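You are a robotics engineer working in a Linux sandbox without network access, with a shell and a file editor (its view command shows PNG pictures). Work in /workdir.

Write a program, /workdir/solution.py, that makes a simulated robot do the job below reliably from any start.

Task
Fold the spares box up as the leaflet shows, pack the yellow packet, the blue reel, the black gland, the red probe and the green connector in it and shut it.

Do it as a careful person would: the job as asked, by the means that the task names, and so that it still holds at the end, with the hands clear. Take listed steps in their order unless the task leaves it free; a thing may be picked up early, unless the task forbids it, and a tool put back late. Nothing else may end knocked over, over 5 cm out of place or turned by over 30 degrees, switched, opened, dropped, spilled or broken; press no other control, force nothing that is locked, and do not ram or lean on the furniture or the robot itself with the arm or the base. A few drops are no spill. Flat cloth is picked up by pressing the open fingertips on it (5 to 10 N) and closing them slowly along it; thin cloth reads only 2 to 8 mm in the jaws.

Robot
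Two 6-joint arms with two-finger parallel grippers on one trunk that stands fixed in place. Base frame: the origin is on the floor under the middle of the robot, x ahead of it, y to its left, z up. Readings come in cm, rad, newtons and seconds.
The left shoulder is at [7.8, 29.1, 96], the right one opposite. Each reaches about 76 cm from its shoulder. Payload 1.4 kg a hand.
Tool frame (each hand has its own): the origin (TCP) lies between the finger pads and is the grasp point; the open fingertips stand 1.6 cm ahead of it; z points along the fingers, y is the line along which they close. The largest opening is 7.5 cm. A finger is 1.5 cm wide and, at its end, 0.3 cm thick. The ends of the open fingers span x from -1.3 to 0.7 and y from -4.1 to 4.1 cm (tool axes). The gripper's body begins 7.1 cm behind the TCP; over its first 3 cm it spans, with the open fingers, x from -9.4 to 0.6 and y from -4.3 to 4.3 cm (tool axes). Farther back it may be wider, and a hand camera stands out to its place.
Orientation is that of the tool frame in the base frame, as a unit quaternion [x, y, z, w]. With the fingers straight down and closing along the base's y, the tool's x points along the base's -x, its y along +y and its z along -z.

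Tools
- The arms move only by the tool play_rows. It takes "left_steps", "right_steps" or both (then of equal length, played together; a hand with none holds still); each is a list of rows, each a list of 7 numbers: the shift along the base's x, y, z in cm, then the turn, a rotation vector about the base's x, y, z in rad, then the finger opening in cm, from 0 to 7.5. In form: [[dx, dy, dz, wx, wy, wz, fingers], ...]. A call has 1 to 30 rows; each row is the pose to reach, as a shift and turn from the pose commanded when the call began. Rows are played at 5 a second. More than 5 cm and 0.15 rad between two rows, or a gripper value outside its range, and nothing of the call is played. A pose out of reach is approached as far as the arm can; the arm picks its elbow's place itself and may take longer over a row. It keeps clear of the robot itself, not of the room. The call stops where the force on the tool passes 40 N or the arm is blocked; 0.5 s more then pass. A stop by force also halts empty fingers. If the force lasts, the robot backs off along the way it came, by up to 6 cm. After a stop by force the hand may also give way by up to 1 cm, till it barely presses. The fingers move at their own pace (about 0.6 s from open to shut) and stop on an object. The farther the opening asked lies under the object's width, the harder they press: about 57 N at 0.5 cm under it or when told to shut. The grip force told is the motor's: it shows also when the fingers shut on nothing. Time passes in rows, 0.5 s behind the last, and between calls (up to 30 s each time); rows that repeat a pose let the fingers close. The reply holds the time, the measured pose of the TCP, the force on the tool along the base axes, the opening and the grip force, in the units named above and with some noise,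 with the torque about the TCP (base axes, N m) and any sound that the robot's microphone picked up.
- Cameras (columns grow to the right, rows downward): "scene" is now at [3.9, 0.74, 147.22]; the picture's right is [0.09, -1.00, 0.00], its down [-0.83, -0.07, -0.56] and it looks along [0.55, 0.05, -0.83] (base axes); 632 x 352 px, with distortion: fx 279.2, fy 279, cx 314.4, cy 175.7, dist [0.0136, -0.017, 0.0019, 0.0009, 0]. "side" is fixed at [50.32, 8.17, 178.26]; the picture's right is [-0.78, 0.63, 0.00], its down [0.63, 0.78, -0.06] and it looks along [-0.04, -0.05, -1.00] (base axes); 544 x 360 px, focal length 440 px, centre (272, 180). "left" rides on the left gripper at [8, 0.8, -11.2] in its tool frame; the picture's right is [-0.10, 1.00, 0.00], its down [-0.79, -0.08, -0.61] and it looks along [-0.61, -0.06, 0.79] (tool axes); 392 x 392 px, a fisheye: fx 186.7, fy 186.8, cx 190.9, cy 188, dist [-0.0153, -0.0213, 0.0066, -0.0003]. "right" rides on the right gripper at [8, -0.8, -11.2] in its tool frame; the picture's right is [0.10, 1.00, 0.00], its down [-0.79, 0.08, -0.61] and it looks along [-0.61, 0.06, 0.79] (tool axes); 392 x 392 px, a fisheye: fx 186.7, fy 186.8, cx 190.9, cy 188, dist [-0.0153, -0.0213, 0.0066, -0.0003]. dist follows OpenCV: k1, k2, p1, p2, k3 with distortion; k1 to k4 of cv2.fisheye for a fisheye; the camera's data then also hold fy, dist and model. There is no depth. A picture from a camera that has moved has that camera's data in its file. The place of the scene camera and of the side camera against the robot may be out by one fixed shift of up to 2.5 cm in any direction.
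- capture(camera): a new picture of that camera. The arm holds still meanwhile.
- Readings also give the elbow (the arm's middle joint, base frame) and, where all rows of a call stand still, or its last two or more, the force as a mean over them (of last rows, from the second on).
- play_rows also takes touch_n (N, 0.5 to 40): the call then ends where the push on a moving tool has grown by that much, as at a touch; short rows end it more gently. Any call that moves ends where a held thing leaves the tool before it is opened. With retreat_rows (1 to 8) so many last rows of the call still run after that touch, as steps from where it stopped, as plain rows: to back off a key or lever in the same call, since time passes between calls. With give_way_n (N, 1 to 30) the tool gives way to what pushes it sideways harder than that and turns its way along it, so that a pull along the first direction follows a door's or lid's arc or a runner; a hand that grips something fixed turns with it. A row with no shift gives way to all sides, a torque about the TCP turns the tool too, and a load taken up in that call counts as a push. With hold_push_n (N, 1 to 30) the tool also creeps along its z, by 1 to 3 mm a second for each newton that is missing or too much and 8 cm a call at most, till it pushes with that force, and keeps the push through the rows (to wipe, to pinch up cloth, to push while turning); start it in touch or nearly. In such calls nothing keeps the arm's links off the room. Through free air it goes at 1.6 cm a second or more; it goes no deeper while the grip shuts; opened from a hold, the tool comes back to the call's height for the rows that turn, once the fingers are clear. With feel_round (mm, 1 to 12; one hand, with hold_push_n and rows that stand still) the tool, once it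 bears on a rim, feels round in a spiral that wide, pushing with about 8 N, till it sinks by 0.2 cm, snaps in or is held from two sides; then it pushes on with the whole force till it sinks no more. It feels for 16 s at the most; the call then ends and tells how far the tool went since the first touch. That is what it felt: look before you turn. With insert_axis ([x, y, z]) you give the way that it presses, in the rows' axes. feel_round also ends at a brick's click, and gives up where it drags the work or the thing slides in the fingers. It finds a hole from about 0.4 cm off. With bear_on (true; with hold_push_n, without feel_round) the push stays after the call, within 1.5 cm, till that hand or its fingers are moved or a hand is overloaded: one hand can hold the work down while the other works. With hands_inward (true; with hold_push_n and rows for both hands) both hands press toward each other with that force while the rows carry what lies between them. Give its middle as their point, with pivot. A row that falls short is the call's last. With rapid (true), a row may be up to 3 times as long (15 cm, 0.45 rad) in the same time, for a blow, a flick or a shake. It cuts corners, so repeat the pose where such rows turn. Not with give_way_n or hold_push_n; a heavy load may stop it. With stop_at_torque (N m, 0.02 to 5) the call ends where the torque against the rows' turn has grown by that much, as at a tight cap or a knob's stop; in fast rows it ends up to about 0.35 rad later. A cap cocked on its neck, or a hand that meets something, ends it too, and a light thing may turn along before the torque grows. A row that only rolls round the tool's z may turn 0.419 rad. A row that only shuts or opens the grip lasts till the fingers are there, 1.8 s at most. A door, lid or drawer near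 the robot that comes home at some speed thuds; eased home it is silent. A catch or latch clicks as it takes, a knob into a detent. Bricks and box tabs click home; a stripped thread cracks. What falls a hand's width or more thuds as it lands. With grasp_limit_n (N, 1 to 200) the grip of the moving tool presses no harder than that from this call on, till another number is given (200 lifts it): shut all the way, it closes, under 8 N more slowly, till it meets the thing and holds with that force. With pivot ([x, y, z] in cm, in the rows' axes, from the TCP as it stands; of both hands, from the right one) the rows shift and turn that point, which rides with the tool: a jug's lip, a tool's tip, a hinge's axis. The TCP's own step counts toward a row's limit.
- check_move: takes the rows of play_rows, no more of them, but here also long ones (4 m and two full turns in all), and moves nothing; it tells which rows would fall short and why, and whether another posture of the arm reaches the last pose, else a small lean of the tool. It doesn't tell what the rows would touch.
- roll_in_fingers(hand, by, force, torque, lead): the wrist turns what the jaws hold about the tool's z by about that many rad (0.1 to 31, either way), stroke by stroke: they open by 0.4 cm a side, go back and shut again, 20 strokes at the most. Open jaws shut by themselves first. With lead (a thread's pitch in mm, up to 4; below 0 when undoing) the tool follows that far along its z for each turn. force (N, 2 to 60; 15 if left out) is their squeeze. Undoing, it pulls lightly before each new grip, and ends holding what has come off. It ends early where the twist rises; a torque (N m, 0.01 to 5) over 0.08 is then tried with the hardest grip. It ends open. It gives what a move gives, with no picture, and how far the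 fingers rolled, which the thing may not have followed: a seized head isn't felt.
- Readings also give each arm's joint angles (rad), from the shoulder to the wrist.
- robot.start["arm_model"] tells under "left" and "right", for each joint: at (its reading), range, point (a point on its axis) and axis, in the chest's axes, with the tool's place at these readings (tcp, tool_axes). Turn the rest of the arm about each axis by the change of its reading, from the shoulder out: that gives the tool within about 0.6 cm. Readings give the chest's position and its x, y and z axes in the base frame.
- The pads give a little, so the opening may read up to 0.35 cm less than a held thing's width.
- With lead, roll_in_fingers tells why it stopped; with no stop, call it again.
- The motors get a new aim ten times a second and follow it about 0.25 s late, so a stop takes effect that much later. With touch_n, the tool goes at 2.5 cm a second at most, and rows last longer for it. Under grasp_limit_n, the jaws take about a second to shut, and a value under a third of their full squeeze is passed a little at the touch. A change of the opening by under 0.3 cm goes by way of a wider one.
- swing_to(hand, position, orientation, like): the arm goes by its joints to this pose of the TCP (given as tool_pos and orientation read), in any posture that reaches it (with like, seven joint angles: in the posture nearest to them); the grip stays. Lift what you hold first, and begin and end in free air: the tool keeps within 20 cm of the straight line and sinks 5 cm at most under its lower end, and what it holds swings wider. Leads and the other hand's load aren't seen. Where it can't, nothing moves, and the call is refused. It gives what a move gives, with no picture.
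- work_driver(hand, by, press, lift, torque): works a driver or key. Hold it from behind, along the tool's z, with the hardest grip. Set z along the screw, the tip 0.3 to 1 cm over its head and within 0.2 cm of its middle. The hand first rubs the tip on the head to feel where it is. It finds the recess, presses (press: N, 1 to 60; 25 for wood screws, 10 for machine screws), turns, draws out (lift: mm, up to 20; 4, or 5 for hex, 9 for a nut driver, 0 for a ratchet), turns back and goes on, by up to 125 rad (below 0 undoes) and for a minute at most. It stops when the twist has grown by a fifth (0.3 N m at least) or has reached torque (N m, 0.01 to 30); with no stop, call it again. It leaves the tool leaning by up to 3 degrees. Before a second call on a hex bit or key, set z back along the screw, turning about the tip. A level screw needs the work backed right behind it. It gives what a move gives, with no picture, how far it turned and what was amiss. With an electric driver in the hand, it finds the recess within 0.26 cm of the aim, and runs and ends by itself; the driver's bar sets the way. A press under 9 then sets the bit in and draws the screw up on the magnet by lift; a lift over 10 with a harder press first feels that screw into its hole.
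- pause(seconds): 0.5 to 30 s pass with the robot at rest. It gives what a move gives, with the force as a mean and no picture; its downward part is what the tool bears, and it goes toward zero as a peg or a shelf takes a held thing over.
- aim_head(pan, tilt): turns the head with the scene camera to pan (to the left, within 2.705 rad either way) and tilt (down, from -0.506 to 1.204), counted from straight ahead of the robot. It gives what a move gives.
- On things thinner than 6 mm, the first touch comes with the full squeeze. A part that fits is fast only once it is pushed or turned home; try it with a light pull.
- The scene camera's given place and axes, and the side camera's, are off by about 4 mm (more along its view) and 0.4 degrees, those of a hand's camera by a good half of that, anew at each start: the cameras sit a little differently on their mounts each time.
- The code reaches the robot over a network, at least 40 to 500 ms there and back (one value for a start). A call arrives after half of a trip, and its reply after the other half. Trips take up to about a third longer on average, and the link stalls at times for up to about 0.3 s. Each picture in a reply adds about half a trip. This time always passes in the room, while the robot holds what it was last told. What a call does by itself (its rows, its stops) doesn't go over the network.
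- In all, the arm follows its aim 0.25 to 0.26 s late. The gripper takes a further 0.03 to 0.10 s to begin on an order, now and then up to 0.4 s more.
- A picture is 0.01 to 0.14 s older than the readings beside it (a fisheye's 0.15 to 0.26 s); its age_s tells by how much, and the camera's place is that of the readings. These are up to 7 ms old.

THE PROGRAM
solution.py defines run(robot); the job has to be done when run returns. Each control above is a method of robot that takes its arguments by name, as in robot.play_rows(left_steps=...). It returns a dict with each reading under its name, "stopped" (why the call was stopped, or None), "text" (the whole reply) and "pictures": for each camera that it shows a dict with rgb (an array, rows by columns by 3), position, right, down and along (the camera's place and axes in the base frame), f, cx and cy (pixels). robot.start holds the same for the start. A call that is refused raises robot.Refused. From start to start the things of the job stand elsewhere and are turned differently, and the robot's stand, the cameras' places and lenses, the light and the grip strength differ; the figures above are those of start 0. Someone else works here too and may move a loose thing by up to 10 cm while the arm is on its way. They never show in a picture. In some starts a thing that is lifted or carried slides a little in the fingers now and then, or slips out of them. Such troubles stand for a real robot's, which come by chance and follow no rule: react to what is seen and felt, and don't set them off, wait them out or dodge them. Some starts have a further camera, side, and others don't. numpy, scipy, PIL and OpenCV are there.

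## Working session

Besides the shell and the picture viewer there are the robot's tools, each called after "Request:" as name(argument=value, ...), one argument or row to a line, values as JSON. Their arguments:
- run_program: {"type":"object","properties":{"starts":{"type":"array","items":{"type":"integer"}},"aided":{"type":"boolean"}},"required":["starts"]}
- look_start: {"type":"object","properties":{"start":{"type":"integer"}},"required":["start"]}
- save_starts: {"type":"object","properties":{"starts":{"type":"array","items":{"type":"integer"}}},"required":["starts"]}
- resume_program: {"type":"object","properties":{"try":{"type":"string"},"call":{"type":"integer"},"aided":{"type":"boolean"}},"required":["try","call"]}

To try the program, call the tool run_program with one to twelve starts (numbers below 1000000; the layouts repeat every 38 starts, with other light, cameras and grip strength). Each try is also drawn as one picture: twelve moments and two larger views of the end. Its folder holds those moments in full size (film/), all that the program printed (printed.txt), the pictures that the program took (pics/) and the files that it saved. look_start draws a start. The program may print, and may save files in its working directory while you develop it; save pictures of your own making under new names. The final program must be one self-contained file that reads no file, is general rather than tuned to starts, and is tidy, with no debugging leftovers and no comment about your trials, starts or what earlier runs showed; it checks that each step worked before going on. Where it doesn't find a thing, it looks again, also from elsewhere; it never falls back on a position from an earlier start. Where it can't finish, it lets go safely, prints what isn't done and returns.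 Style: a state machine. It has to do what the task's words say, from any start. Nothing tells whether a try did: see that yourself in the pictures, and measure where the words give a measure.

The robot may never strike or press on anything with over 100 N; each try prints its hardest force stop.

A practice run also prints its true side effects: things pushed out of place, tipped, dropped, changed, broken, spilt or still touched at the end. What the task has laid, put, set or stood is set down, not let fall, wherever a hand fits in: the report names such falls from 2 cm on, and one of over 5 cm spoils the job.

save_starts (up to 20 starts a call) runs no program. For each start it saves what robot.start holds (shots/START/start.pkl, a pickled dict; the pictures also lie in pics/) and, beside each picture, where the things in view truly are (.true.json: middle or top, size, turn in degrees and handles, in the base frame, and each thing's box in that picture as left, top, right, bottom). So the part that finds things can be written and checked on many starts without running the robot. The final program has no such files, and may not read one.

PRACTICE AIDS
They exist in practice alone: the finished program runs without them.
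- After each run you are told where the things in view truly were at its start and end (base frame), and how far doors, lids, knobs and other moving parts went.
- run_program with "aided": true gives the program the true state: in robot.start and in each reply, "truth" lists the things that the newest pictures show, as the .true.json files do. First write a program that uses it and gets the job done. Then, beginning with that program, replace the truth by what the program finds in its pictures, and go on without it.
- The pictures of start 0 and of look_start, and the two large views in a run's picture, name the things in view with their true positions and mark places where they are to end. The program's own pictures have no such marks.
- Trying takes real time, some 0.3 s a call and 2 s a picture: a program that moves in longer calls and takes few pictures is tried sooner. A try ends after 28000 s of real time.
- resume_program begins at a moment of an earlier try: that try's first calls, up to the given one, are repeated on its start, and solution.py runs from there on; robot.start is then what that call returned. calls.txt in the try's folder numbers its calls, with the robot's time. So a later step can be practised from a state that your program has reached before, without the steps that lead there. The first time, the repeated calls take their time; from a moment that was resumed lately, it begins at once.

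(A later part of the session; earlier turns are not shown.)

Request:
run_program(
  starts=[65,67,68,77,71,54,32,50,66,52],
  aided=true,
)

```text
start 65: the program ran to its end; ended at 1980 s after 887 calls; force stops 0; side effects: none; picture: runs/067_start65/film.png
truly, at the start (base frame, cm): spares box middle [47.9, 10.5, 72.1], turned -170.0 degrees; yellow packet middle [34.3, 35.0, 73.0], turned 79.0 degrees; spares box inside top [48.0, 10.4, 72.3], turned -170.0 degrees; blue reel middle [64.6, 38.4, 72.9], turned -112.0 degrees; black gland middle [49.2, 35.3, 73.1], turned 127.0 degrees; red probe middle [54.0, -29.8, 73.0], turned -69.0 degrees; green connector middle [45.5, -38.1, 73.0], turned 150.0 degrees; surge arrester socket middle [37.0, -53.5, 74.3], turned -83.0 degrees; black plug-in fuse middle [35.0, -61.0, 73.1], turned -86.0 degrees; black fuse holder middle [50.0, -55.5, 75.1], turned -94.0 degrees; red plug-in fuse middle [35.0, -67.0, 73.1], turned -98.0 degrees; red fuse holder middle [50.0, -61.5, 75.1], turned -85.0 degrees; spares box right lid wing middle [40.7, -10.2, 72.1], turned to 0.0 degrees (shut 90.0, open 0.0); spares box inner wall middle [45.3, 25.8, 72.1], turned to -0.0 degrees (shut 90.0, open 0.0); spares box lid flap middle [52.6, -16.7, 72.1], turned to 0.0 degrees (shut 90.0, open 0.0)
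truly, at the end (base frame, cm): spares box middle [39.4, -0.2, 72.1], turned 178.0 degrees; yellow packet middle [43.3, 2.3, 73.3], turned -3.0 degrees; spares box inside top [39.4, -0.4, 72.3], turned 178.0 degrees; blue reel middle [42.3, -3.6, 73.2], turned 111.0 degrees; black gland middle [35.7, -3.8, 73.4], turned 94.0 degrees; red probe middle [36.4, 2.7, 73.3], turned -92.0 degrees; green connector middle [35.4, -0.3, 73.3], turned 179.0 degrees; spares box wall top middle [39.6, 6.6, 77.3], turned to 81.6 degrees (shut 90.0, open 0.0); spares box right front ear middle [33.4, 6.8, 74.7], turned to 89.6 degrees (shut 90.0, open 0.0); spares box front wall middle [39.6, 6.9, 74.7], turned to 89.5 degrees (shut 90.0, open 0.0); spares box inner wall middle [39.6, 6.2, 74.8], turned to 97.5 degrees (shut 90.0, open 0.0); spares box lid flap middle [39.6, 5.8, 75.1], turned to 87.1 degrees (shut 90.0, open 0.0); spares box left front ear middle [45.9, 6.4, 74.7], turned to 89.6 degrees (shut 90.0, open 0.0); spares box lid middle [39.4, -0.9, 77.2], turned to 92.6 degrees (shut 90.0, open 0.0); spares box right lid wing middle [30.6, -0.3, 75.3], turned to 87.9 degrees (shut 90.0, open 0.0); spares box right side middle [30.2, 0.1, 74.7], turned to 89.7 degrees (shut 90.0, open 0.0)
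truly, parts that move: spares box right lid wing turns from 90 (shut) to 0 (open) degrees: 0 at the start, 0 to 135 on the way, 87.9 at the end; spares box inner wall turns from 90 (shut) to 0 (open) degrees: -0 at the start, -0.2 to 112.1 on the way, 97.5 at the end; spares box lid flap turns from 90 (shut) to 0 (open) degrees: 0 at the start, 0 to 119 on the way, 87.1 at the end; spares box right front ear turns from 90 (shut) to 0 (open) degrees: -0 at the start, -28.6 to 172 on the way, 89.6 at the end; spares box wall top turns from 90 (shut) to 0 (open) degrees: -0 at the start, -0.1 to 98.3 on the way, 81.6 at the end; spares box front wall turns from 90 (shut) to 0 (open) degrees: -0 at the start, -0.2 to 90.6 on the way, 89.5 at the end; spares box right side turns from 90 (shut) to 0 (open) degrees: 0 at the start, 0 to 148.6 on the way, 89.7 at the end; spares box left front ear turns from 90 (shut) to 0 (open) degrees: -0 at the start, -25.3 to 172 on the way, 89.6 at the end

start 67: the program ran to its end; ended at 2243 s after 941 calls; force stops 1, the hardest at 40 N; side effects: none; picture: runs/067_start67/film.png
truly, at the start (base frame, cm): spares box middle [45.7, -9.7, 72.1], turned -173.0 degrees; yellow packet middle [57.2, 13.2, 73.0], turned -139.0 degrees; spares box inside top [45.7, -9.8, 72.3], turned -173.0 degrees; blue reel middle [60.9, 21.1, 72.9], turned 78.0 degrees; black gland middle [39.0, 24.4, 73.1], turned 165.0 degrees; red probe middle [62.6, -42.2, 73.0], turned -105.0 degrees; green connector middle [33.2, -25.1, 73.0], turned -71.0 degrees; spares box right back ear middle [35.3, -20.7, 72.1], turned to 0.0 degrees (shut 90.0, open 0.0); spares box right side middle [34.1, -11.1, 72.1], turned to 0.0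 degrees (shut 90.0, open 0.0); spares box back wall middle [46.9, -19.3, 72.1], turned to -0.0 degrees (shut 90.0, open 0.0); spares box right lid wing middle [37.5, -30.0, 72.1], turned to 0.0 degrees (shut 90.0, open 0.0); spares box right front ear middle [32.9, -1.4, 72.1], turned to -0.0 degrees (shut 90.0, open 0.0); spares box lid middle [48.0, -28.4, 72.1], turned to -0.0 degrees (shut 90.0, open 0.0); spares box front wall middle [44.5, 0.0, 72.1], turned to -0.0 degrees (shut 90.0, open 0.0); spares box wall top middle [44.2, 2.9, 72.1], turned to -0.0 degrees (shut 90.0, open 0.0); spares box left back ear middle [58.5, -17.9, 72.1], turned to 0.0 degrees (shut 90.0, open 0.0)
truly, at the end (base frame, cm): spares box middle [40.6, 0.3, 72.1], turned 178.0 degrees; yellow packet middle [44.9, 2.8, 73.3], turned 179.0 degrees; spares box inside top [40.5, 0.2, 72.3], turned 178.0 degrees; blue reel middle [43.5, -3.0, 73.2], turned -13.0 degrees; black gland middle [36.8, -3.0, 73.4], turned 90.0 degrees; red probe middle [37.8, 3.4, 73.3], turned -93.0 degrees; green connector middle [36.4, 0.4, 73.3], turned 177.0 degrees; spares box wall top middle [40.8, 7.2, 77.3], turned to 81.8 degrees (shut 90.0, open 0.0); spares box right front ear middle [34.6, 7.4, 74.7], turned to 89.6 degrees (shut 90.0, open 0.0); spares box front wall middle [40.8, 7.5, 74.7], turned to 89.5 degrees (shut 90.0, open 0.0); spares box inner wall middle [40.8, 6.8, 74.8], turned to 97.3 degrees (shut 90.0, open 0.0); spares box lid flap middle [40.8, 6.4, 75.0], turned to 87.2 degrees (shut 90.0, open 0.0); spares box left front ear middle [47.0, 6.9, 74.7], turned to 89.6 degrees (shut 90.0, open 0.0); spares box lid middle [40.5, -0.4, 77.2], turned to 92.6 degrees (shut 90.0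, open 0.0); spares box right lid wing middle [31.8, 0.3, 75.3], turned to 87.9 degrees (shut 90.0, open 0.0); spares box right side middle [31.4, 0.7, 74.7], turned to 89.7 degrees (shut 90.0, open 0.0)
truly, parts that move: spares box right back ear turns from 90 (shut) to 0 (open) degrees: 0 at the start, -31 to 172 on the way, 92.2 at the end; spares box right side turns from 90 (shut) to 0 (open) degrees: 0 at the start, 0 to 149.1 on the way, 89.7 at the end; spares box back wall turns from 90 (shut) to 0 (open) degrees: -0 at the start, -0.4 to 90.6 on the way, 87.9 at the end; spares box right lid wing turns from 90 (shut) to 0 (open) degrees: 0 at the start, 0 to 134.6 on the way, 87.9 at the end; spares box right front ear turns from 90 (shut) to 0 (open) degrees: -0 at the start, -30.6 to 171.8 on the way, 89.6 at the end; spares box lid turns from 90 (shut) to 0 (open) degrees: -0 at the start, -0.3 to 92.6 on the way, 92.6 at the end; spares box front wall turns from 90 (shut) to 0 (open) degrees: -0 at the start, -0.2 to 91.5 on the way, 89.5 at the end; spares box wall top turns from 90 (shut) to 0 (open) degrees: -0 at the start, -0.1 to 96.9 on the way, 81.8 at the end

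start 68: the program ran to its end; ended at 2166 s after 890 calls; force stops 0; side effects: none; picture: runs/067_start68/film.png
truly, at the start (base frame, cm): spares box middle [37.3, -3.8, 72.1], turned 168.0 degrees; yellow packet middle [35.8, 24.9, 73.0], turned 142.0 degrees; spares box inside top [37.2, -4.0, 72.3], turned 168.0 degrees; blue reel middle [56.6, 12.8, 72.9], turned 41.0 degrees; black gland middle [54.0, 25.3, 73.1], turned 27.0 degrees; red probe middle [35.3, -57.1, 73.0], turned -58.0 degrees; green connector middle [28.9, -39.9, 73.0], turned 113.0 degrees; spares box lid middle [33.2, -22.3, 72.1], turned to -0.0 degrees (shut 90.0, open 0.0); spares box right front ear middle [28.0, 8.2, 72.1], turned to -0.0 degrees (shut 90.0, open 0.0); spares box front wall middle [39.4, 5.7, 72.1], turned to -0.0 degrees (shut 90.0, open 0.0); spares box wall top middle [40.0, 8.5, 72.1], turned to -0.0 degrees (shut 90.0, open 0.0); spares box lid flap middle [31.3, -30.8, 72.1], turned to 0.0 degrees (shut 90.0, open 0.0); spares box inner wall middle [40.6, 11.3, 72.1], turned to -0.0 degrees (shut 90.0, open 0.0); spares box back wall middle [35.2, -13.3, 72.1], turned to -0.0 degrees (shut 90.0, open 0.0); spares box right lid wing middle [22.8, -20.3, 72.1], turned to 0.0 degrees (shut 90.0, open 0.0); spares box left lid wing middle [43.5, -24.9, 72.1], turned to 0.0 degrees (shut 90.0, open 0.0)
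truly, at the end (base frame, cm): spares box middle [39.8, 2.3, 72.1], turned -179.0 degrees; yellow packet middle [43.8, 5.1, 73.3], turned 180.0 degrees; spares box inside top [39.8, 2.1, 72.3], turned -179.0 degrees; blue reel middle [42.9, -0.8, 73.2], turned -53.0 degrees; black gland middle [36.3, -1.0, 73.4], turned -89.0 degrees; red probe middle [36.8, 5.3, 73.3], turned -87.0 degrees; green connector middle [35.8, 2.2, 73.3], turned -179.0 degrees; spares box wall top middle [39.7, 9.1, 77.3], turned to 81.6 degrees (shut 90.0, open 0.0); spares box right front ear middle [33.5, 9.1, 74.7], turned to 89.6 degrees (shut 90.0, open 0.0); spares box front wall middle [39.7, 9.5, 74.7], turned to 89.5 degrees (shut 90.0, open 0.0); spares box inner wall middle [39.7, 8.8, 74.8], turned to 97.5 degrees (shut 90.0, open 0.0); spares box lid flap middle [39.7, 8.3, 75.1], turned to 87.4 degrees (shut 90.0, open 0.0); spares box left front ear middle [46.0, 9.2, 74.7], turned to 89.6 degrees (shut 90.0, open 0.0); spares box lid middle [39.8, 1.6, 77.2], turned to 92.3 degrees (shut 90.0, open 0.0); spares box right lid wing middle [31.5, 1.8, 75.3], turned to 102.6 degrees (shut 90.0, open 0.0); spares box right side middle [30.6, 2.2, 74.7], turned to 89.7 degrees (shut 90.0, open 0.0)
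truly, parts that move: spares box lid turns from 90 (shut) to 0 (open) degrees: -0 at the start, -0.3 to 92.3 on the way, 92.3 at the end; spares box right front ear turns from 90 (shut) to 0 (open) degrees: -0 at the start, -33 to 172 on the way, 89.6 at the end; spares box front wall turns from 90 (shut) to 0 (open) degrees: -0 at the start, -0.2 to 90.6 on the way, 89.5 at the end; spares box wall top turns from 90 (shut) to 0 (open) degrees: -0 at the start, -0.1 to 98.3 on the way, 81.6 at the end; spares box lid flap turns from 90 (shut) to 0 (open) degrees: 0 at the start, 0 to 125.9 on the way, 87.4 at the end; spares box inner wall turns from 90 (shut) to 0 (open) degrees: -0 at the start, -1.2 to 114.9 on the way, 97.5 at the end; spares box back wall turns from 90 (shut) to 0 (open) degrees: -0 at the start, -0.7 to 90.6 on the way, 87.8 at the end; spares box right lid wing turns from 90 (shut) to 0 (open) degrees: 0 at the start, 0 to 172 on the way, 102.6 at the end

start 77: the program ran to its end; ended at 1984 s after 945 calls; force stops 0; side effects: none; picture: runs/067_start77/film.png
truly, at the start (base frame, cm): spares box middle [50.7, 3.8, 72.1], turned 169.0 degrees; yellow packet middle [45.0, 30.3, 73.0], turned 104.0 degrees; spares box inside top [50.6, 3.7, 72.3], turned 169.0 degrees; blue reel middle [32.5, 26.9, 72.9], turned 44.0 degrees; black gland middle [41.5, 21.1, 73.1], turned 57.0 degrees; red probe middle [42.5, -35.6, 73.0], turned -149.0 degrees; green connector middle [59.3, -34.0, 73.0], turned -146.0 degrees; spares box right lid wing middle [36.5, -13.0, 72.1], turned to 0.0 degrees (shut 90.0, open 0.0); spares box right back ear middle [37.3, -3.4, 72.1], turned to 0.0 degrees (shut 90.0, open 0.0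); spares box right front ear middle [41.1, 15.7, 72.1], turned to -0.0 degrees (shut 90.0, open 0.0); spares box right side middle [39.2, 6.1, 72.1], turned to 0.0 degrees (shut 90.0, open 0.0); spares box lid middle [47.0, -14.7, 72.1], turned to -0.0 degrees (shut 90.0, open 0.0); spares box back wall middle [48.8, -5.7, 72.1], turned to -0.0 degrees (shut 90.0, open 0.0); spares box wall top middle [53.1, 16.2, 72.1], turned to -0.0 degrees (shut 90.0, open 0.0); spares box inner wall middle [53.7, 19.0, 72.1], turned to -0.0 degrees (shut 90.0, open 0.0); spares box lid flap middle [45.3, -23.3, 72.1], turned to 0.0 degrees (shut 90.0, open 0.0)
truly, at the end (base frame, cm): spares box middle [40.6, 0.2, 72.1], turned -179.0 degrees; yellow packet middle [44.6, 3.0, 73.3], turned 1.0 degrees; blue reel middle [43.9, -3.0, 73.2], turned -45.0 degrees; black gland middle [37.3, -3.1, 73.4], turned 89.0 degrees; red probe middle [37.9, 3.2, 73.3], turned -89.0 degrees; green connector middle [36.6, 0.0, 73.3], turned -179.0 degrees; spares box wall top middle [40.5, 7.1, 77.3], turned to 80.2 degrees (shut 90.0, open 0.0); spares box right front ear middle [34.3, 7.0, 74.7], turned to 89.6 degrees (shut 90.0, open 0.0); spares box front wall middle [40.5, 7.4, 74.7], turned to 89.5 degrees (shut 90.0, open 0.0); spares box inner wall middle [40.5, 6.7, 74.9], turned to 98.9 degrees (shut 90.0, open 0.0); spares box lid flap middle [40.5, 6.3, 75.0], turned to 86.9 degrees (shut 90.0, open 0.0); spares box left front ear middle [46.7, 7.2, 74.7], turned to 89.6 degrees (shut 90.0, open 0.0); spares box lid middle [40.6, -0.5, 77.2], turned to 92.9 degrees (shut 90.0, open 0.0); spares box right lid wing middle [32.3, -0.3, 75.3], turned to 102.5 degrees (shut 90.0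, open 0.0); spares box right side middle [31.4, 0.1, 74.7], turned to 89.7 degrees (shut 90.0, open 0.0); spares box back wall middle [40.7, -7.0, 74.7], turned to 87.7 degrees (shut 90.0, open 0.0)
truly, parts that move: spares box right lid wing turns from 90 (shut) to 0 (open) degrees: 0 at the start, 0 to 172 on the way, 102.5 at the end; spares box right back ear turns from 90 (shut) to 0 (open) degrees: 0 at the start, -28.6 to 172 on the way, 90 at the end; spares box right front ear turns from 90 (shut) to 0 (open) degrees: -0 at the start, -28.2 to 172 on the way, 89.6 at the end; spares box right side turns from 90 (shut) to 0 (open) degrees: 0 at the start, 0 to 148.5 on the way, 89.7 at the end; spares box lid turns from 90 (shut) to 0 (open) degrees: -0 at the start, -0.2 to 92.9 on the way, 92.9 at the end; spares box back wall turns from 90 (shut) to 0 (open) degrees: -0 at the start, -0.8 to 90.6 on the way, 87.7 at the end; spares box wall top turns from 90 (shut) to 0 (open) degrees: -0 at the start, -0.2 to 97.1 on the way, 80.2 at the end; spares box inner wall turns from 90 (shut) to 0 (open) degrees: -0 at the start, -1 to 112.6 on the way, 98.9 at the end

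start 71: the program ran to its end; ended at 1855 s after 852 calls; force stops 0; side effects: none; picture: runs/067_start71/film.png
truly, at the start (base frame, cm): spares box middle [39.9, 2.1, 72.1], turned -176.0 degrees; yellow packet middle [37.2, 27.1, 73.0], turned 24.0 degrees; spares box inside top [39.9, 1.9, 72.3], turned -176.0 degrees; blue reel middle [60.2, 26.9, 72.9], turned -42.0 degrees; black gland middle [33.8, 36.4, 73.1], turned 178.0 degrees; red probe middle [52.7, -43.5, 73.0], turned 3.0 degrees; green connector middle [60.2, -18.3, 73.0], turned -63.0 degrees; spares box right front ear middle [27.5, 11.0, 72.1], turned to -0.0 degrees (shut 90.0, open 0.0); spares box inner wall middle [38.8, 17.5, 72.1], turned to -0.0 degrees (shut 90.0, open 0.0); spares box wall top middle [39.0, 14.7, 72.1], turned to -0.0 degrees (shut 90.0, open 0.0); spares box front wall middle [39.2, 11.8, 72.1], turned to -0.0 degrees (shut 90.0, open 0.0); surge arrester socket middle [37.0, -58.5, 74.3], turned -83.0 degrees; spares box right side middle [28.2, 1.3, 72.1], turned to 0.0 degrees (shut 90.0, open 0.0); black plug-in fuse middle [35.0, -66.0, 73.1], turned -86.0 degrees; spares box left front ear middle [50.9, 12.7, 72.1], turned to -0.0 degrees (shut 90.0, open 0.0); spares box lid flap middle [41.9, -25.5, 72.1], turned to 0.0 degrees (shut 90.0, open 0.0)
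truly, at the end (base frame, cm): spares box middle [39.3, 1.8, 72.1], turned 179.0 degrees; yellow packet middle [43.4, 4.4, 73.3], turned -1.0 degrees; spares box inside top [39.3, 1.6, 72.3], turned 179.0 degrees; blue reel middle [42.5, -1.3, 73.2], turned -133.0 degrees; black gland middle [36.8, -1.4, 73.4], turned 90.0 degrees; red probe middle [35.6, 5.1, 73.3], turned 91.0 degrees; green connector middle [35.3, 1.9, 73.3], turned 179.0 degrees; spares box wall top middle [39.4, 8.7, 77.3], turned to 80.9 degrees (shut 90.0, open 0.0); spares box right front ear middle [33.2, 8.7, 74.7], turned to 89.6 degrees (shut 90.0, open 0.0); spares box front wall middle [39.4, 9.0, 74.7], turned to 89.5 degrees (shut 90.0, open 0.0); spares box inner wall middle [39.4, 8.3, 74.8], turned to 98.2 degrees (shut 90.0, open 0.0); spares box lid flap middle [39.4, 7.8, 75.2], turned to 87.4 degrees (shut 90.0, open 0.0); spares box left front ear middle [45.6, 8.6, 74.7], turned to 89.6 degrees (shut 90.0, open 0.0); spares box lid middle [39.3, 1.1, 77.3], turned to 92.3 degrees (shut 90.0, open 0.0); spares box right lid wing middle [31.0, 1.5, 75.4], turned to 102.5 degrees (shut 90.0, open 0.0); spares box right side middle [30.1, 1.9, 74.7], turned to 89.7 degrees (shut 90.0, open 0.0)
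truly, parts that move: spares box right front ear turns from 90 (shut) to 0 (open) degrees: -0 at the start, -28.6 to 172 on the way, 89.6 at the end; spares box inner wall turns from 90 (shut) to 0 (open) degrees: -0 at the start, -1.3 to 114.4 on the way, 98.2 at the end; spares box wall top turns from 90 (shut) to 0 (open) degrees: -0 at the start, -0.1 to 98.2 on the way, 80.9 at the end; spares box front wall turns from 90 (shut) to 0 (open) degrees: -0 at the start, -0.2 to 90.6 on the way, 89.5 at the end; spares box right side turns from 90 (shut) to 0 (open) degrees: 0 at the start, 0 to 148.6 on the way, 89.7 at the end; spares box left front ear turns from 90 (shut) to 0 (open) degrees: -0 at the start, -19.5 to 172 on the way, 89.6 at the end; spares box lid flap turns from 90 (shut) to 0 (open) degrees: 0 at the start, 0 to 128.7 on the way, 87.4 at the end; spares box right lid wing turns from 90 (shut) to 0 (open) degrees: 0 at the start, 0 to 172 on the way, 102.5 at the end

start 54: the program ran to its end; ended at 1731 s after 784 calls; force stops 1, the hardest at 41 N; side effects: none; picture: runs/067_start54/film.png
truly, at the start (base frame, cm): spares box middle [46.2, -10.8, 72.1], turned 170.0 degrees; yellow packet middle [36.5, 21.9, 73.0], turned -141.0 degrees; spares box inside top [46.1, -11.0, 72.3], turned 170.0 degrees; blue reel middle [51.8, 19.7, 72.9], turned -176.0 degrees; black gland middle [58.6, 22.4, 73.1], turned 3.0 degrees; red probe middle [56.0, -41.7, 73.0], turned 170.0 degrees; green connector middle [42.5, -54.4, 73.0], turned -51.0 degrees; spares box lid flap middle [41.3, -38.0, 72.1], turned to 0.0 degrees (shut 90.0, open 0.0); spares box right lid wing middle [32.3, -27.8, 72.1], turned to 0.0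 degrees (shut 90.0, open 0.0); surge arrester socket middle [42.0, -68.5, 74.3], turned -83.0 degrees; spares box lid middle [42.8, -29.4, 72.1], turned to -0.0 degrees (shut 90.0, open 0.0); black plug-in fuse middle [40.0, -76.0, 73.1], turned -86.0 degrees; spares box right back ear middle [32.9, -18.2, 72.1], turned to 0.0 degrees (shut 90.0, open 0.0); spares box left lid wing middle [53.2, -31.6, 72.1], turned to 0.0 degrees (shut 90.0, open 0.0); red plug-in fuse middle [40.0, -82.0, 73.1], turned -98.0 degrees; spares box back wall middle [44.4, -20.4, 72.1], turned to -0.0 degrees (shut 90.0, open 0.0)
truly, at the end (base frame, cm): spares box middle [39.2, 1.0, 72.1], turned -177.0 degrees; yellow packet middle [42.4, 3.6, 73.3], turned -176.0 degrees; spares box inside top [39.2, 0.8, 72.3], turned -177.0 degrees; blue reel middle [42.2, -2.3, 73.2], turned 92.0 degrees; black gland middle [35.8, -2.5, 73.4], turned -86.0 degrees; red probe middle [35.8, 3.9, 73.3], turned -87.0 degrees; green connector middle [34.7, 0.9, 73.3], turned 3.0 degrees; spares box wall top middle [38.9, 7.8, 77.3], turned to 80.5 degrees (shut 90.0, open 0.0); spares box right front ear middle [32.7, 7.5, 74.7], turned to 89.6 degrees (shut 90.0, open 0.0); spares box front wall middle [38.9, 8.1, 74.7], turned to 89.5 degrees (shut 90.0, open 0.0); spares box lid flap middle [38.9, 7.0, 75.3], turned to 87.8 degrees (shut 90.0, open 0.0); spares box inner wall middle [38.9, 7.4, 74.9], turned to 98.6 degrees (shut 90.0, open 0.0); spares box left front ear middle [45.1, 8.1, 74.7], turned to 89.6 degrees (shut 90.0, open 0.0); spares box lid middle [39.2, 0.2, 77.3], turned to 91.8 degrees (shut 90.0, open 0.0); spares box right lid wing middle [30.9, 0.2, 75.4], turned to 102.6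 degrees (shut 90.0, open 0.0); spares box right side middle [30.0, 0.5, 74.7], turned to 89.7 degrees (shut 90.0, open 0.0)
truly, parts that move: spares box lid flap turns from 90 (shut) to 0 (open) degrees: 0 at the start, 0 to 135.4 on the way, 87.8 at the end; spares box right lid wing turns from 90 (shut) to 0 (open) degrees: 0 at the start, 0 to 172 on the way, 102.6 at the end; spares box lid turns from 90 (shut) to 0 (open) degrees: -0 at the start, -0.2 to 92.3 on the way, 91.8 at the end; spares box right back ear turns from 90 (shut) to 0 (open) degrees: 0 at the start, -26.8 to 172 on the way, 89.4 at the end; spares box left lid wing turns from 90 (shut) to 0 (open) degrees: 0 at the start, 0 to 172 on the way, 102.9 at the end; spares box back wall turns from 90 (shut) to 0 (open) degrees: -0 at the start, -0.2 to 90.6 on the way, 87.5 at the end; spares box right front ear turns from 90 (shut) to 0 (open) degrees: -0 at the start, -26.4 to 172 on the way, 89.6 at the end; spares box front wall turns from 90 (shut) to 0 (open) degrees: -0 at the start, -0.2 to 91.2 on the way, 89.5 at the end

start 32: the program ran to its end; ended at 1560 s after 757 calls; force stops 0; side effects: none; picture: runs/067_start32/film.png
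truly, at the start (base frame, cm): spares box middle [44.3, 5.6, 72.1], turned 174.0 degrees; yellow packet middle [27.8, 6.6, 73.0], turned 90.0 degrees; spares box inside top [44.3, 5.4, 72.3], turned 174.0 degrees; blue reel middle [57.0, 26.1, 72.9], turned -75.0 degrees; black gland middle [45.0, 33.5, 73.1], turned -119.0 degrees; red probe middle [44.6, -39.3, 73.0], turned -161.0 degrees; green connector middle [36.7, -29.5, 73.0], turned 146.0 degrees; spares box right front ear middle [33.7, 16.5, 72.1], turned to -0.0 degrees (shut 90.0, open 0.0); spares box front wall middle [45.3, 15.2, 72.1], turned to -0.0 degrees (shut 90.0, open 0.0); spares box right side middle [32.7, 6.8, 72.1], turned to 0.0 degrees (shut 90.0, open 0.0); spares box wall top middle [45.6, 18.1, 72.1], turned to -0.0 degrees (shut 90.0, open 0.0); spares box inner wall middle [45.9, 20.9, 72.1], turned to -0.0 degrees (shut 90.0, open 0.0); spares box right lid wing middle [31.8, -12.5, 72.1], turned to 0.0 degrees (shut 90.0, open 0.0); spares box right back ear middle [31.7, -2.9, 72.1], turned to 0.0 degrees (shut 90.0, open 0.0); spares box lid middle [42.4, -13.3, 72.1], turned to -0.0 degrees (shut 90.0, open 0.0); spares box back wall middle [43.3, -4.1, 72.1], turned to -0.0 degrees (shut 90.0, open 0.0)
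truly, at the end (base frame, cm): spares box middle [40.0, 0.5, 72.1], turned -179.0 degrees; yellow packet middle [44.0, 3.2, 73.3], turned -179.0 degrees; spares box inside top [40.0, 0.3, 72.3], turned -179.0 degrees; blue reel middle [43.1, -2.6, 73.2], turned -164.0 degrees; black gland middle [36.9, -2.9, 73.4], turned -87.0 degrees; red probe middle [37.1, 3.5, 73.3], turned -89.0 degrees; green connector middle [35.9, 0.4, 73.3], turned -179.0 degrees; spares box wall top middle [39.9, 7.3, 77.3], turned to 85.4 degrees (shut 90.0, open 0.0); spares box right front ear middle [33.7, 7.2, 74.7], turned to 89.6 degrees (shut 90.0, open 0.0); spares box front wall middle [39.9, 7.7, 74.7], turned to 89.5 degrees (shut 90.0, open 0.0); spares box lid flap middle [39.9, 6.5, 75.2], turned to 87.6 degrees (shut 90.0, open 0.0); spares box inner wall middle [39.9, 7.0, 74.8], turned to 93.8 degrees (shut 90.0, open 0.0); spares box left front ear middle [46.1, 7.5, 74.7], turned to 89.6 degrees (shut 90.0, open 0.0); spares box lid middle [40.0, -0.2, 77.3], turned to 92.0 degrees (shut 90.0, open 0.0); spares box right lid wing middle [31.7, -0.1, 75.4], turned to 102.4 degrees (shut 90.0, open 0.0); spares box right side middle [30.9, 0.3, 74.7], turned to 89.7 degrees (shut 90.0, open 0.0)
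truly, parts that move: spares box right front ear turns from 90 (shut) to 0 (open) degrees: -0 at the start, -32 to 169.9 on the way, 89.6 at the end; spares box front wall turns from 90 (shut) to 0 (open) degrees: -0 at the start, -0.2 to 90.5 on the way, 89.5 at the end; spares box right side turns from 90 (shut) to 0 (open) degrees: 0 at the start, 0 to 149.5 on the way, 89.7 at the end; spares box wall top turns from 90 (shut) to 0 (open) degrees: -0 at the start, -0.1 to 97.9 on the way, 85.4 at the end; spares box inner wall turns from 90 (shut) to 0 (open) degrees: -0 at the start, -1.4 to 113.7 on the way, 93.8 at the end; spares box right lid wing turns from 90 (shut) to 0 (open) degrees: 0 at the start, 0 to 172 on the way, 102.4 at the end; spares box right back ear turns from 90 (shut) to 0 (open) degrees: 0 at the start, -32.5 to 172 on the way, 89.4 at the end; spares box lid turns from 90 (shut) to 0 (open) degrees: -0 at the start, -0.3 to 92.2 on the way, 92 at the end

start 50: the program ran to its end; ended at 1593 s after 774 calls; force stops 0; side effects: none; picture: runs/067_start50/film.png
truly, at the start (base frame, cm): spares box middle [50.8, 4.6, 72.1], turned 175.0 degrees; yellow packet middle [41.2, 27.7, 73.0], turned -8.0 degrees; spares box inside top [50.8, 4.4, 72.3], turned 175.0 degrees; blue reel middle [75.4, 37.2, 72.9], turned 34.0 degrees; black gland middle [51.4, 29.5, 73.1], turned -36.0 degrees; red probe middle [40.6, -31.0, 73.0], turned -19.0 degrees; green connector middle [70.0, -31.4, 73.0], turned 90.0 degrees; surge arrester socket middle [47.0, -53.5, 74.3], turned -83.0 degrees; black plug-in fuse middle [45.0, -61.0, 73.1], turned -86.0 degrees; red plug-in fuse middle [45.0, -67.0, 73.1], turned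 -98.0 degrees; black fuse holder middle [60.0, -55.5, 75.1], turned -94.0 degrees; red fuse holder middle [60.0, -61.5, 75.1], turned -85.0 degrees; spares box lid flap middle [48.5, -23.0, 72.1], turned to 0.0 degrees (shut 90.0, open 0.0); spares box right lid wing middle [38.6, -13.7, 72.1], turned to 0.0 degrees (shut 90.0, open 0.0); spares box lid middle [49.2, -14.3, 72.1], turned to -0.0 degrees (shut 90.0, open 0.0)
truly, at the end (base frame, cm): spares box middle [45.0, 0.4, 72.1], turned 179.0 degrees; yellow packet middle [49.0, 2.9, 73.3], turned -2.0 degrees; spares box inside top [45.0, 0.3, 72.3], turned 179.0 degrees; blue reel middle [47.8, -3.4, 73.2], turned -55.0 degrees; black gland middle [41.4, -2.9, 73.4], turned -92.0 degrees; red probe middle [42.3, 3.7, 73.3], turned -91.0 degrees; green connector middle [41.6, 0.4, 73.3], turned -1.0 degrees; spares box wall top middle [45.1, 7.3, 77.3], turned to 80.4 degrees (shut 90.0, open 0.0); spares box right front ear middle [38.8, 7.4, 74.7], turned to 89.6 degrees (shut 90.0, open 0.0); spares box front wall middle [45.1, 7.6, 74.7], turned to 89.5 degrees (shut 90.0, open 0.0); spares box inner wall middle [45.1, 6.9, 74.9], turned to 98.7 degrees (shut 90.0, open 0.0); spares box lid flap middle [45.1, 6.5, 75.0], turned to 87.1 degrees (shut 90.0, open 0.0); spares box left front ear middle [51.3, 7.2, 74.7], turned to 89.6 degrees (shut 90.0, open 0.0); spares box right lid wing middle [36.7, 0.2, 75.3], turned to 102.4 degrees (shut 90.0, open 0.0); spares box lid middle [45.0, -0.3, 77.2], turned to 92.7 degrees (shut 90.0, open 0.0); spares box right side middle [35.8, 0.6, 74.7], turned to 89.7 degrees (shut 90.0, open 0.0)
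truly, parts that move: spares box lid flap turns from 90 (shut) to 0 (open) degrees: 0 at the start, 0 to 123.8 on the way, 87.1 at the end; spares box right lid wing turns from 90 (shut) to 0 (open) degrees: 0 at the start, 0 to 172 on the way, 102.4 at the end; spares box lid turns from 90 (shut) to 0 (open) degrees: -0 at the start, -0.2 to 92.7 on the way, 92.7 at the end; spares box right front ear turns from 90 (shut) to 0 (open) degrees: -0 at the start, -29.1 to 172 on the way, 89.6 at the end; spares box inner wall turns from 90 (shut) to 0 (open) degrees: -0 at the start, -1.3 to 113.3 on the way, 98.7 at the end; spares box wall top turns from 90 (shut) to 0 (open) degrees: -0 at the start, -0.1 to 97.4 on the way, 80.4 at the end; spares box front wall turns from 90 (shut) to 0 (open) degrees: -0 at the start, -0.2 to 90.5 on the way, 89.5 at the end; spares box right side turns from 90 (shut) to 0 (open) degrees: 0 at the start, 0 to 148.8 on the way, 89.7 at the end

start 66: the program ran to its end; ended at 2679 s after 1142 calls; force stops 1, the hardest at 40 N; side effects: none; picture: runs/067_start66/film.png
truly, at the start (base frame, cm): spares box middle [45.1, -7.0, 72.1], turned 158.0 degrees; yellow packet middle [47.0, 17.0, 73.0], turned -159.0 degrees; spares box inside top [45.0, -7.2, 72.3], turned 158.0 degrees; blue reel middle [58.6, 15.5, 72.9], turned -73.0 degrees; black gland middle [63.8, 5.6, 73.1], turned -42.0 degrees; red probe middle [26.4, -29.4, 73.0], turned -173.0 degrees; green connector middle [58.0, -27.9, 73.0], turned 4.0 degrees; spares box right lid wing middle [28.0, -20.9, 72.1], turned to 0.0 degrees (shut 90.0, open 0.0); spares box right back ear middle [30.6, -11.6, 72.1], turned to 0.0 degrees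 (shut 90.0, open 0.0); spares box lid middle [37.9, -24.6, 72.1], turned to -0.0 degrees (shut 90.0, open 0.0); spares box back wall middle [41.4, -16.1, 72.1], turned to -0.0 degrees (shut 90.0, open 0.0); spares box right side middle [34.2, -2.6, 72.1], turned to 0.0 degrees (shut 90.0, open 0.0); spares box lid flap middle [34.6, -32.7, 72.1], turned to -0.0 degrees (shut 90.0, open 0.0); spares box left lid wing middle [47.7, -28.9, 72.1], turned to 0.0 degrees (shut 90.0, open 0.0); spares box left back ear middle [52.3, -20.4, 72.1], turned to 0.0 degrees (shut 90.0, open 0.0); spares box right front ear middle [37.9, 6.4, 72.1], turned to -0.0 degrees (shut 90.0, open 0.0)
truly, at the end (base frame, cm): spares box wall top middle [41.3, 7.3, 77.3], turned to 80.3 degrees (shut 90.0, open 0.0); spares box front wall middle [41.3, 7.6, 74.7], turned to 89.5 degrees (shut 90.0, open 0.0); spares box inner wall middle [41.3, 6.9, 74.9], turned to 98.8 degrees (shut 90.0, open 0.0); spares box lid middle [40.9, -0.3, 77.2], turned to 92.8 degrees (shut 90.0, open 0.0); spares box right lid wing middle [32.1, 0.5, 75.3], turned to 87.9 degrees (shut 90.0, open 0.0); spares box right side middle [31.7, 1.0, 74.7], turned to 89.7 degrees (shut 90.0, open 0.0); spares box back wall middle [40.5, -6.8, 74.7], turned to 87.7 degrees (shut 90.0, open 0.0); spares box left side middle [50.0, -0.1, 74.7], turned to 89.7 degrees (shut 90.0, open 0.0); surge arrester socket middle [37.0, -68.5, 74.3], turned -83.0 degrees
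truly, parts that move: spares box right lid wing turns from 90 (shut) to 0 (open) degrees: 0 at the start, 0 to 133.3 on the way, 87.9 at the end; spares box right back ear turns from 90 (shut) to 0 (open) degrees: 0 at the start, -27.5 to 170.9 on the way, 90.5 at the end; spares box lid turns from 90 (shut) to 0 (open) degrees: -0 at the start, -1.2 to 92.8 on the way, 92.8 at the end; spares box back wall turns from 90 (shut) to 0 (open) degrees: -0 at the start, -0.4 to 90.6 on the way, 87.7 at the end; spares box right side turns from 90 (shut) to 0 (open) degrees: 0 at the start, 0 to 147.8 on the way, 89.7 at the end; spares box lid flap turns from 90 (shut) to 0 (open) degrees: -0 at the start, -0 to 125.3 on the way, 87 at the end; spares box left lid wing turns from 90 (shut) to 0 (open) degrees: 0 at the start, 0 to 172 on the way, 102.4 at the end; spares box left back ear turns from 90 (shut) to 0 (open) degrees: 0 at the start, -21 to 170.8 on the way, 90.1 at the end

start 52: the program ran to its end; ended at 1522 s after 692 calls; force stops 0; side effects: none; picture: runs/067_start52/film.png
truly, at the start (base frame, cm): spares box middle [45.1, 1.4, 72.1], turned 150.0 degrees; yellow packet middle [38.1, 34.6, 73.0], turned 33.0 degrees; spares box inside top [45.0, 1.3, 72.3], turned 150.0 degrees; blue reel middle [62.4, 20.0, 72.9], turned 6.0 degrees; black gland middle [53.9, 32.3, 73.1], turned -126.0 degrees; red probe middle [50.7, -39.0, 73.0], turned -110.0 degrees; green connector middle [65.4, -8.7, 73.0], turned 115.0 degrees; surge arrester socket middle [42.0, -58.5, 74.3], turned -83.0 degrees; black plug-in fuse middle [40.0, -66.0, 73.1], turned -86.0 degrees; spares box right front ear middle [39.9, 15.7, 72.1],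 turned to -0.0 degrees (shut 90.0, open 0.0); black fuse holder middle [55.0, -60.5, 75.1], turned -94.0 degrees; spares box right side middle [35.0, 7.3, 72.1], turned to -0.0 degrees (shut 90.0, open 0.0); red plug-in fuse middle [40.0, -72.0, 73.1], turned -98.0 degrees; red fuse holder middle [55.0, -66.5, 75.1], turned -85.0 degrees; spares box right back ear middle [30.1, -1.0, 72.1], turned to 0.0 degrees (shut 90.0, open 0.0); spares box lid flap middle [31.1, -22.5, 72.1], turned to 0.0 degrees (shut 90.0, open 0.0)
truly, at the end (base frame, cm): spares box middle [41.2, 0.9, 72.1], turned -179.0 degrees; yellow packet middle [45.1, 3.3, 73.3], turned 2.0 degrees; spares box inside top [41.2, 0.7, 72.3], turned -179.0 degrees; blue reel middle [44.4, -2.6, 73.2], turned -82.0 degrees; black gland middle [38.0, -2.7, 73.4], turned -89.0 degrees; red probe middle [38.3, 4.0, 73.3], turned -86.0 degrees; green connector middle [37.8, 0.9, 73.3], turned 2.0 degrees; spares box wall top middle [41.1, 7.7, 77.3], turned to 81.2 degrees (shut 90.0, open 0.0); spares box right front ear middle [34.8, 7.6, 74.7], turned to 89.6 degrees (shut 90.0, open 0.0); spares box front wall middle [41.1, 8.1, 74.7], turned to 89.5 degrees (shut 90.0, open 0.0); spares box inner wall middle [41.1, 7.3, 74.8], turned to 97.9 degrees (shut 90.0, open 0.0); spares box lid flap middle [41.1, 6.9, 75.0], turned to 87.0 degrees (shut 90.0, open 0.0); spares box left front ear middle [47.3, 7.9, 74.7], turned to 89.6 degrees (shut 90.0, open 0.0); spares box lid middle [41.2, 0.2, 77.2], turned to 92.8 degrees (shut 90.0, open 0.0); spares box right lid wing middle [32.9, 0.3, 75.3], turned to 102.6 degrees (shut 90.0, open 0.0); spares box right side middle [32.1, 0.7, 74.7], turned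 to 89.7 degrees (shut 90.0, open 0.0)
truly, parts that move: spares box right front ear turns from 90 (shut) to 0 (open) degrees: -0 at the start, -29.1 to 170.8 on the way, 89.6 at the end; spares box right side turns from 90 (shut) to 0 (open) degrees: -0 at the start, -0 to 148.8 on the way, 89.7 at the end; spares box right back ear turns from 90 (shut) to 0 (open) degrees: 0 at the start, -29.6 to 172 on the way, 91.9 at the end; spares box lid flap turns from 90 (shut) to 0 (open) degrees: 0 at the start, 0 to 125.8 on the way, 87 at the end; spares box left lid wing turns from 90 (shut) to 0 (open) degrees: 0 at the start, 0 to 172 on the way, 102.9 at the end; spares box lid turns from 90 (shut) to 0 (open) degrees: -0 at the start, -0.2 to 92.8 on the way, 92.8 at the end; spares box front wall turns from 90 (shut) to 0 (open) degrees: -0 at the start, -0.1 to 90.5 on the way, 89.5 at the end; spares box wall top turns from 90 (shut) to 0 (open) degrees: -0 at the start, -0.2 to 97 on the way, 81.2 at the end
```

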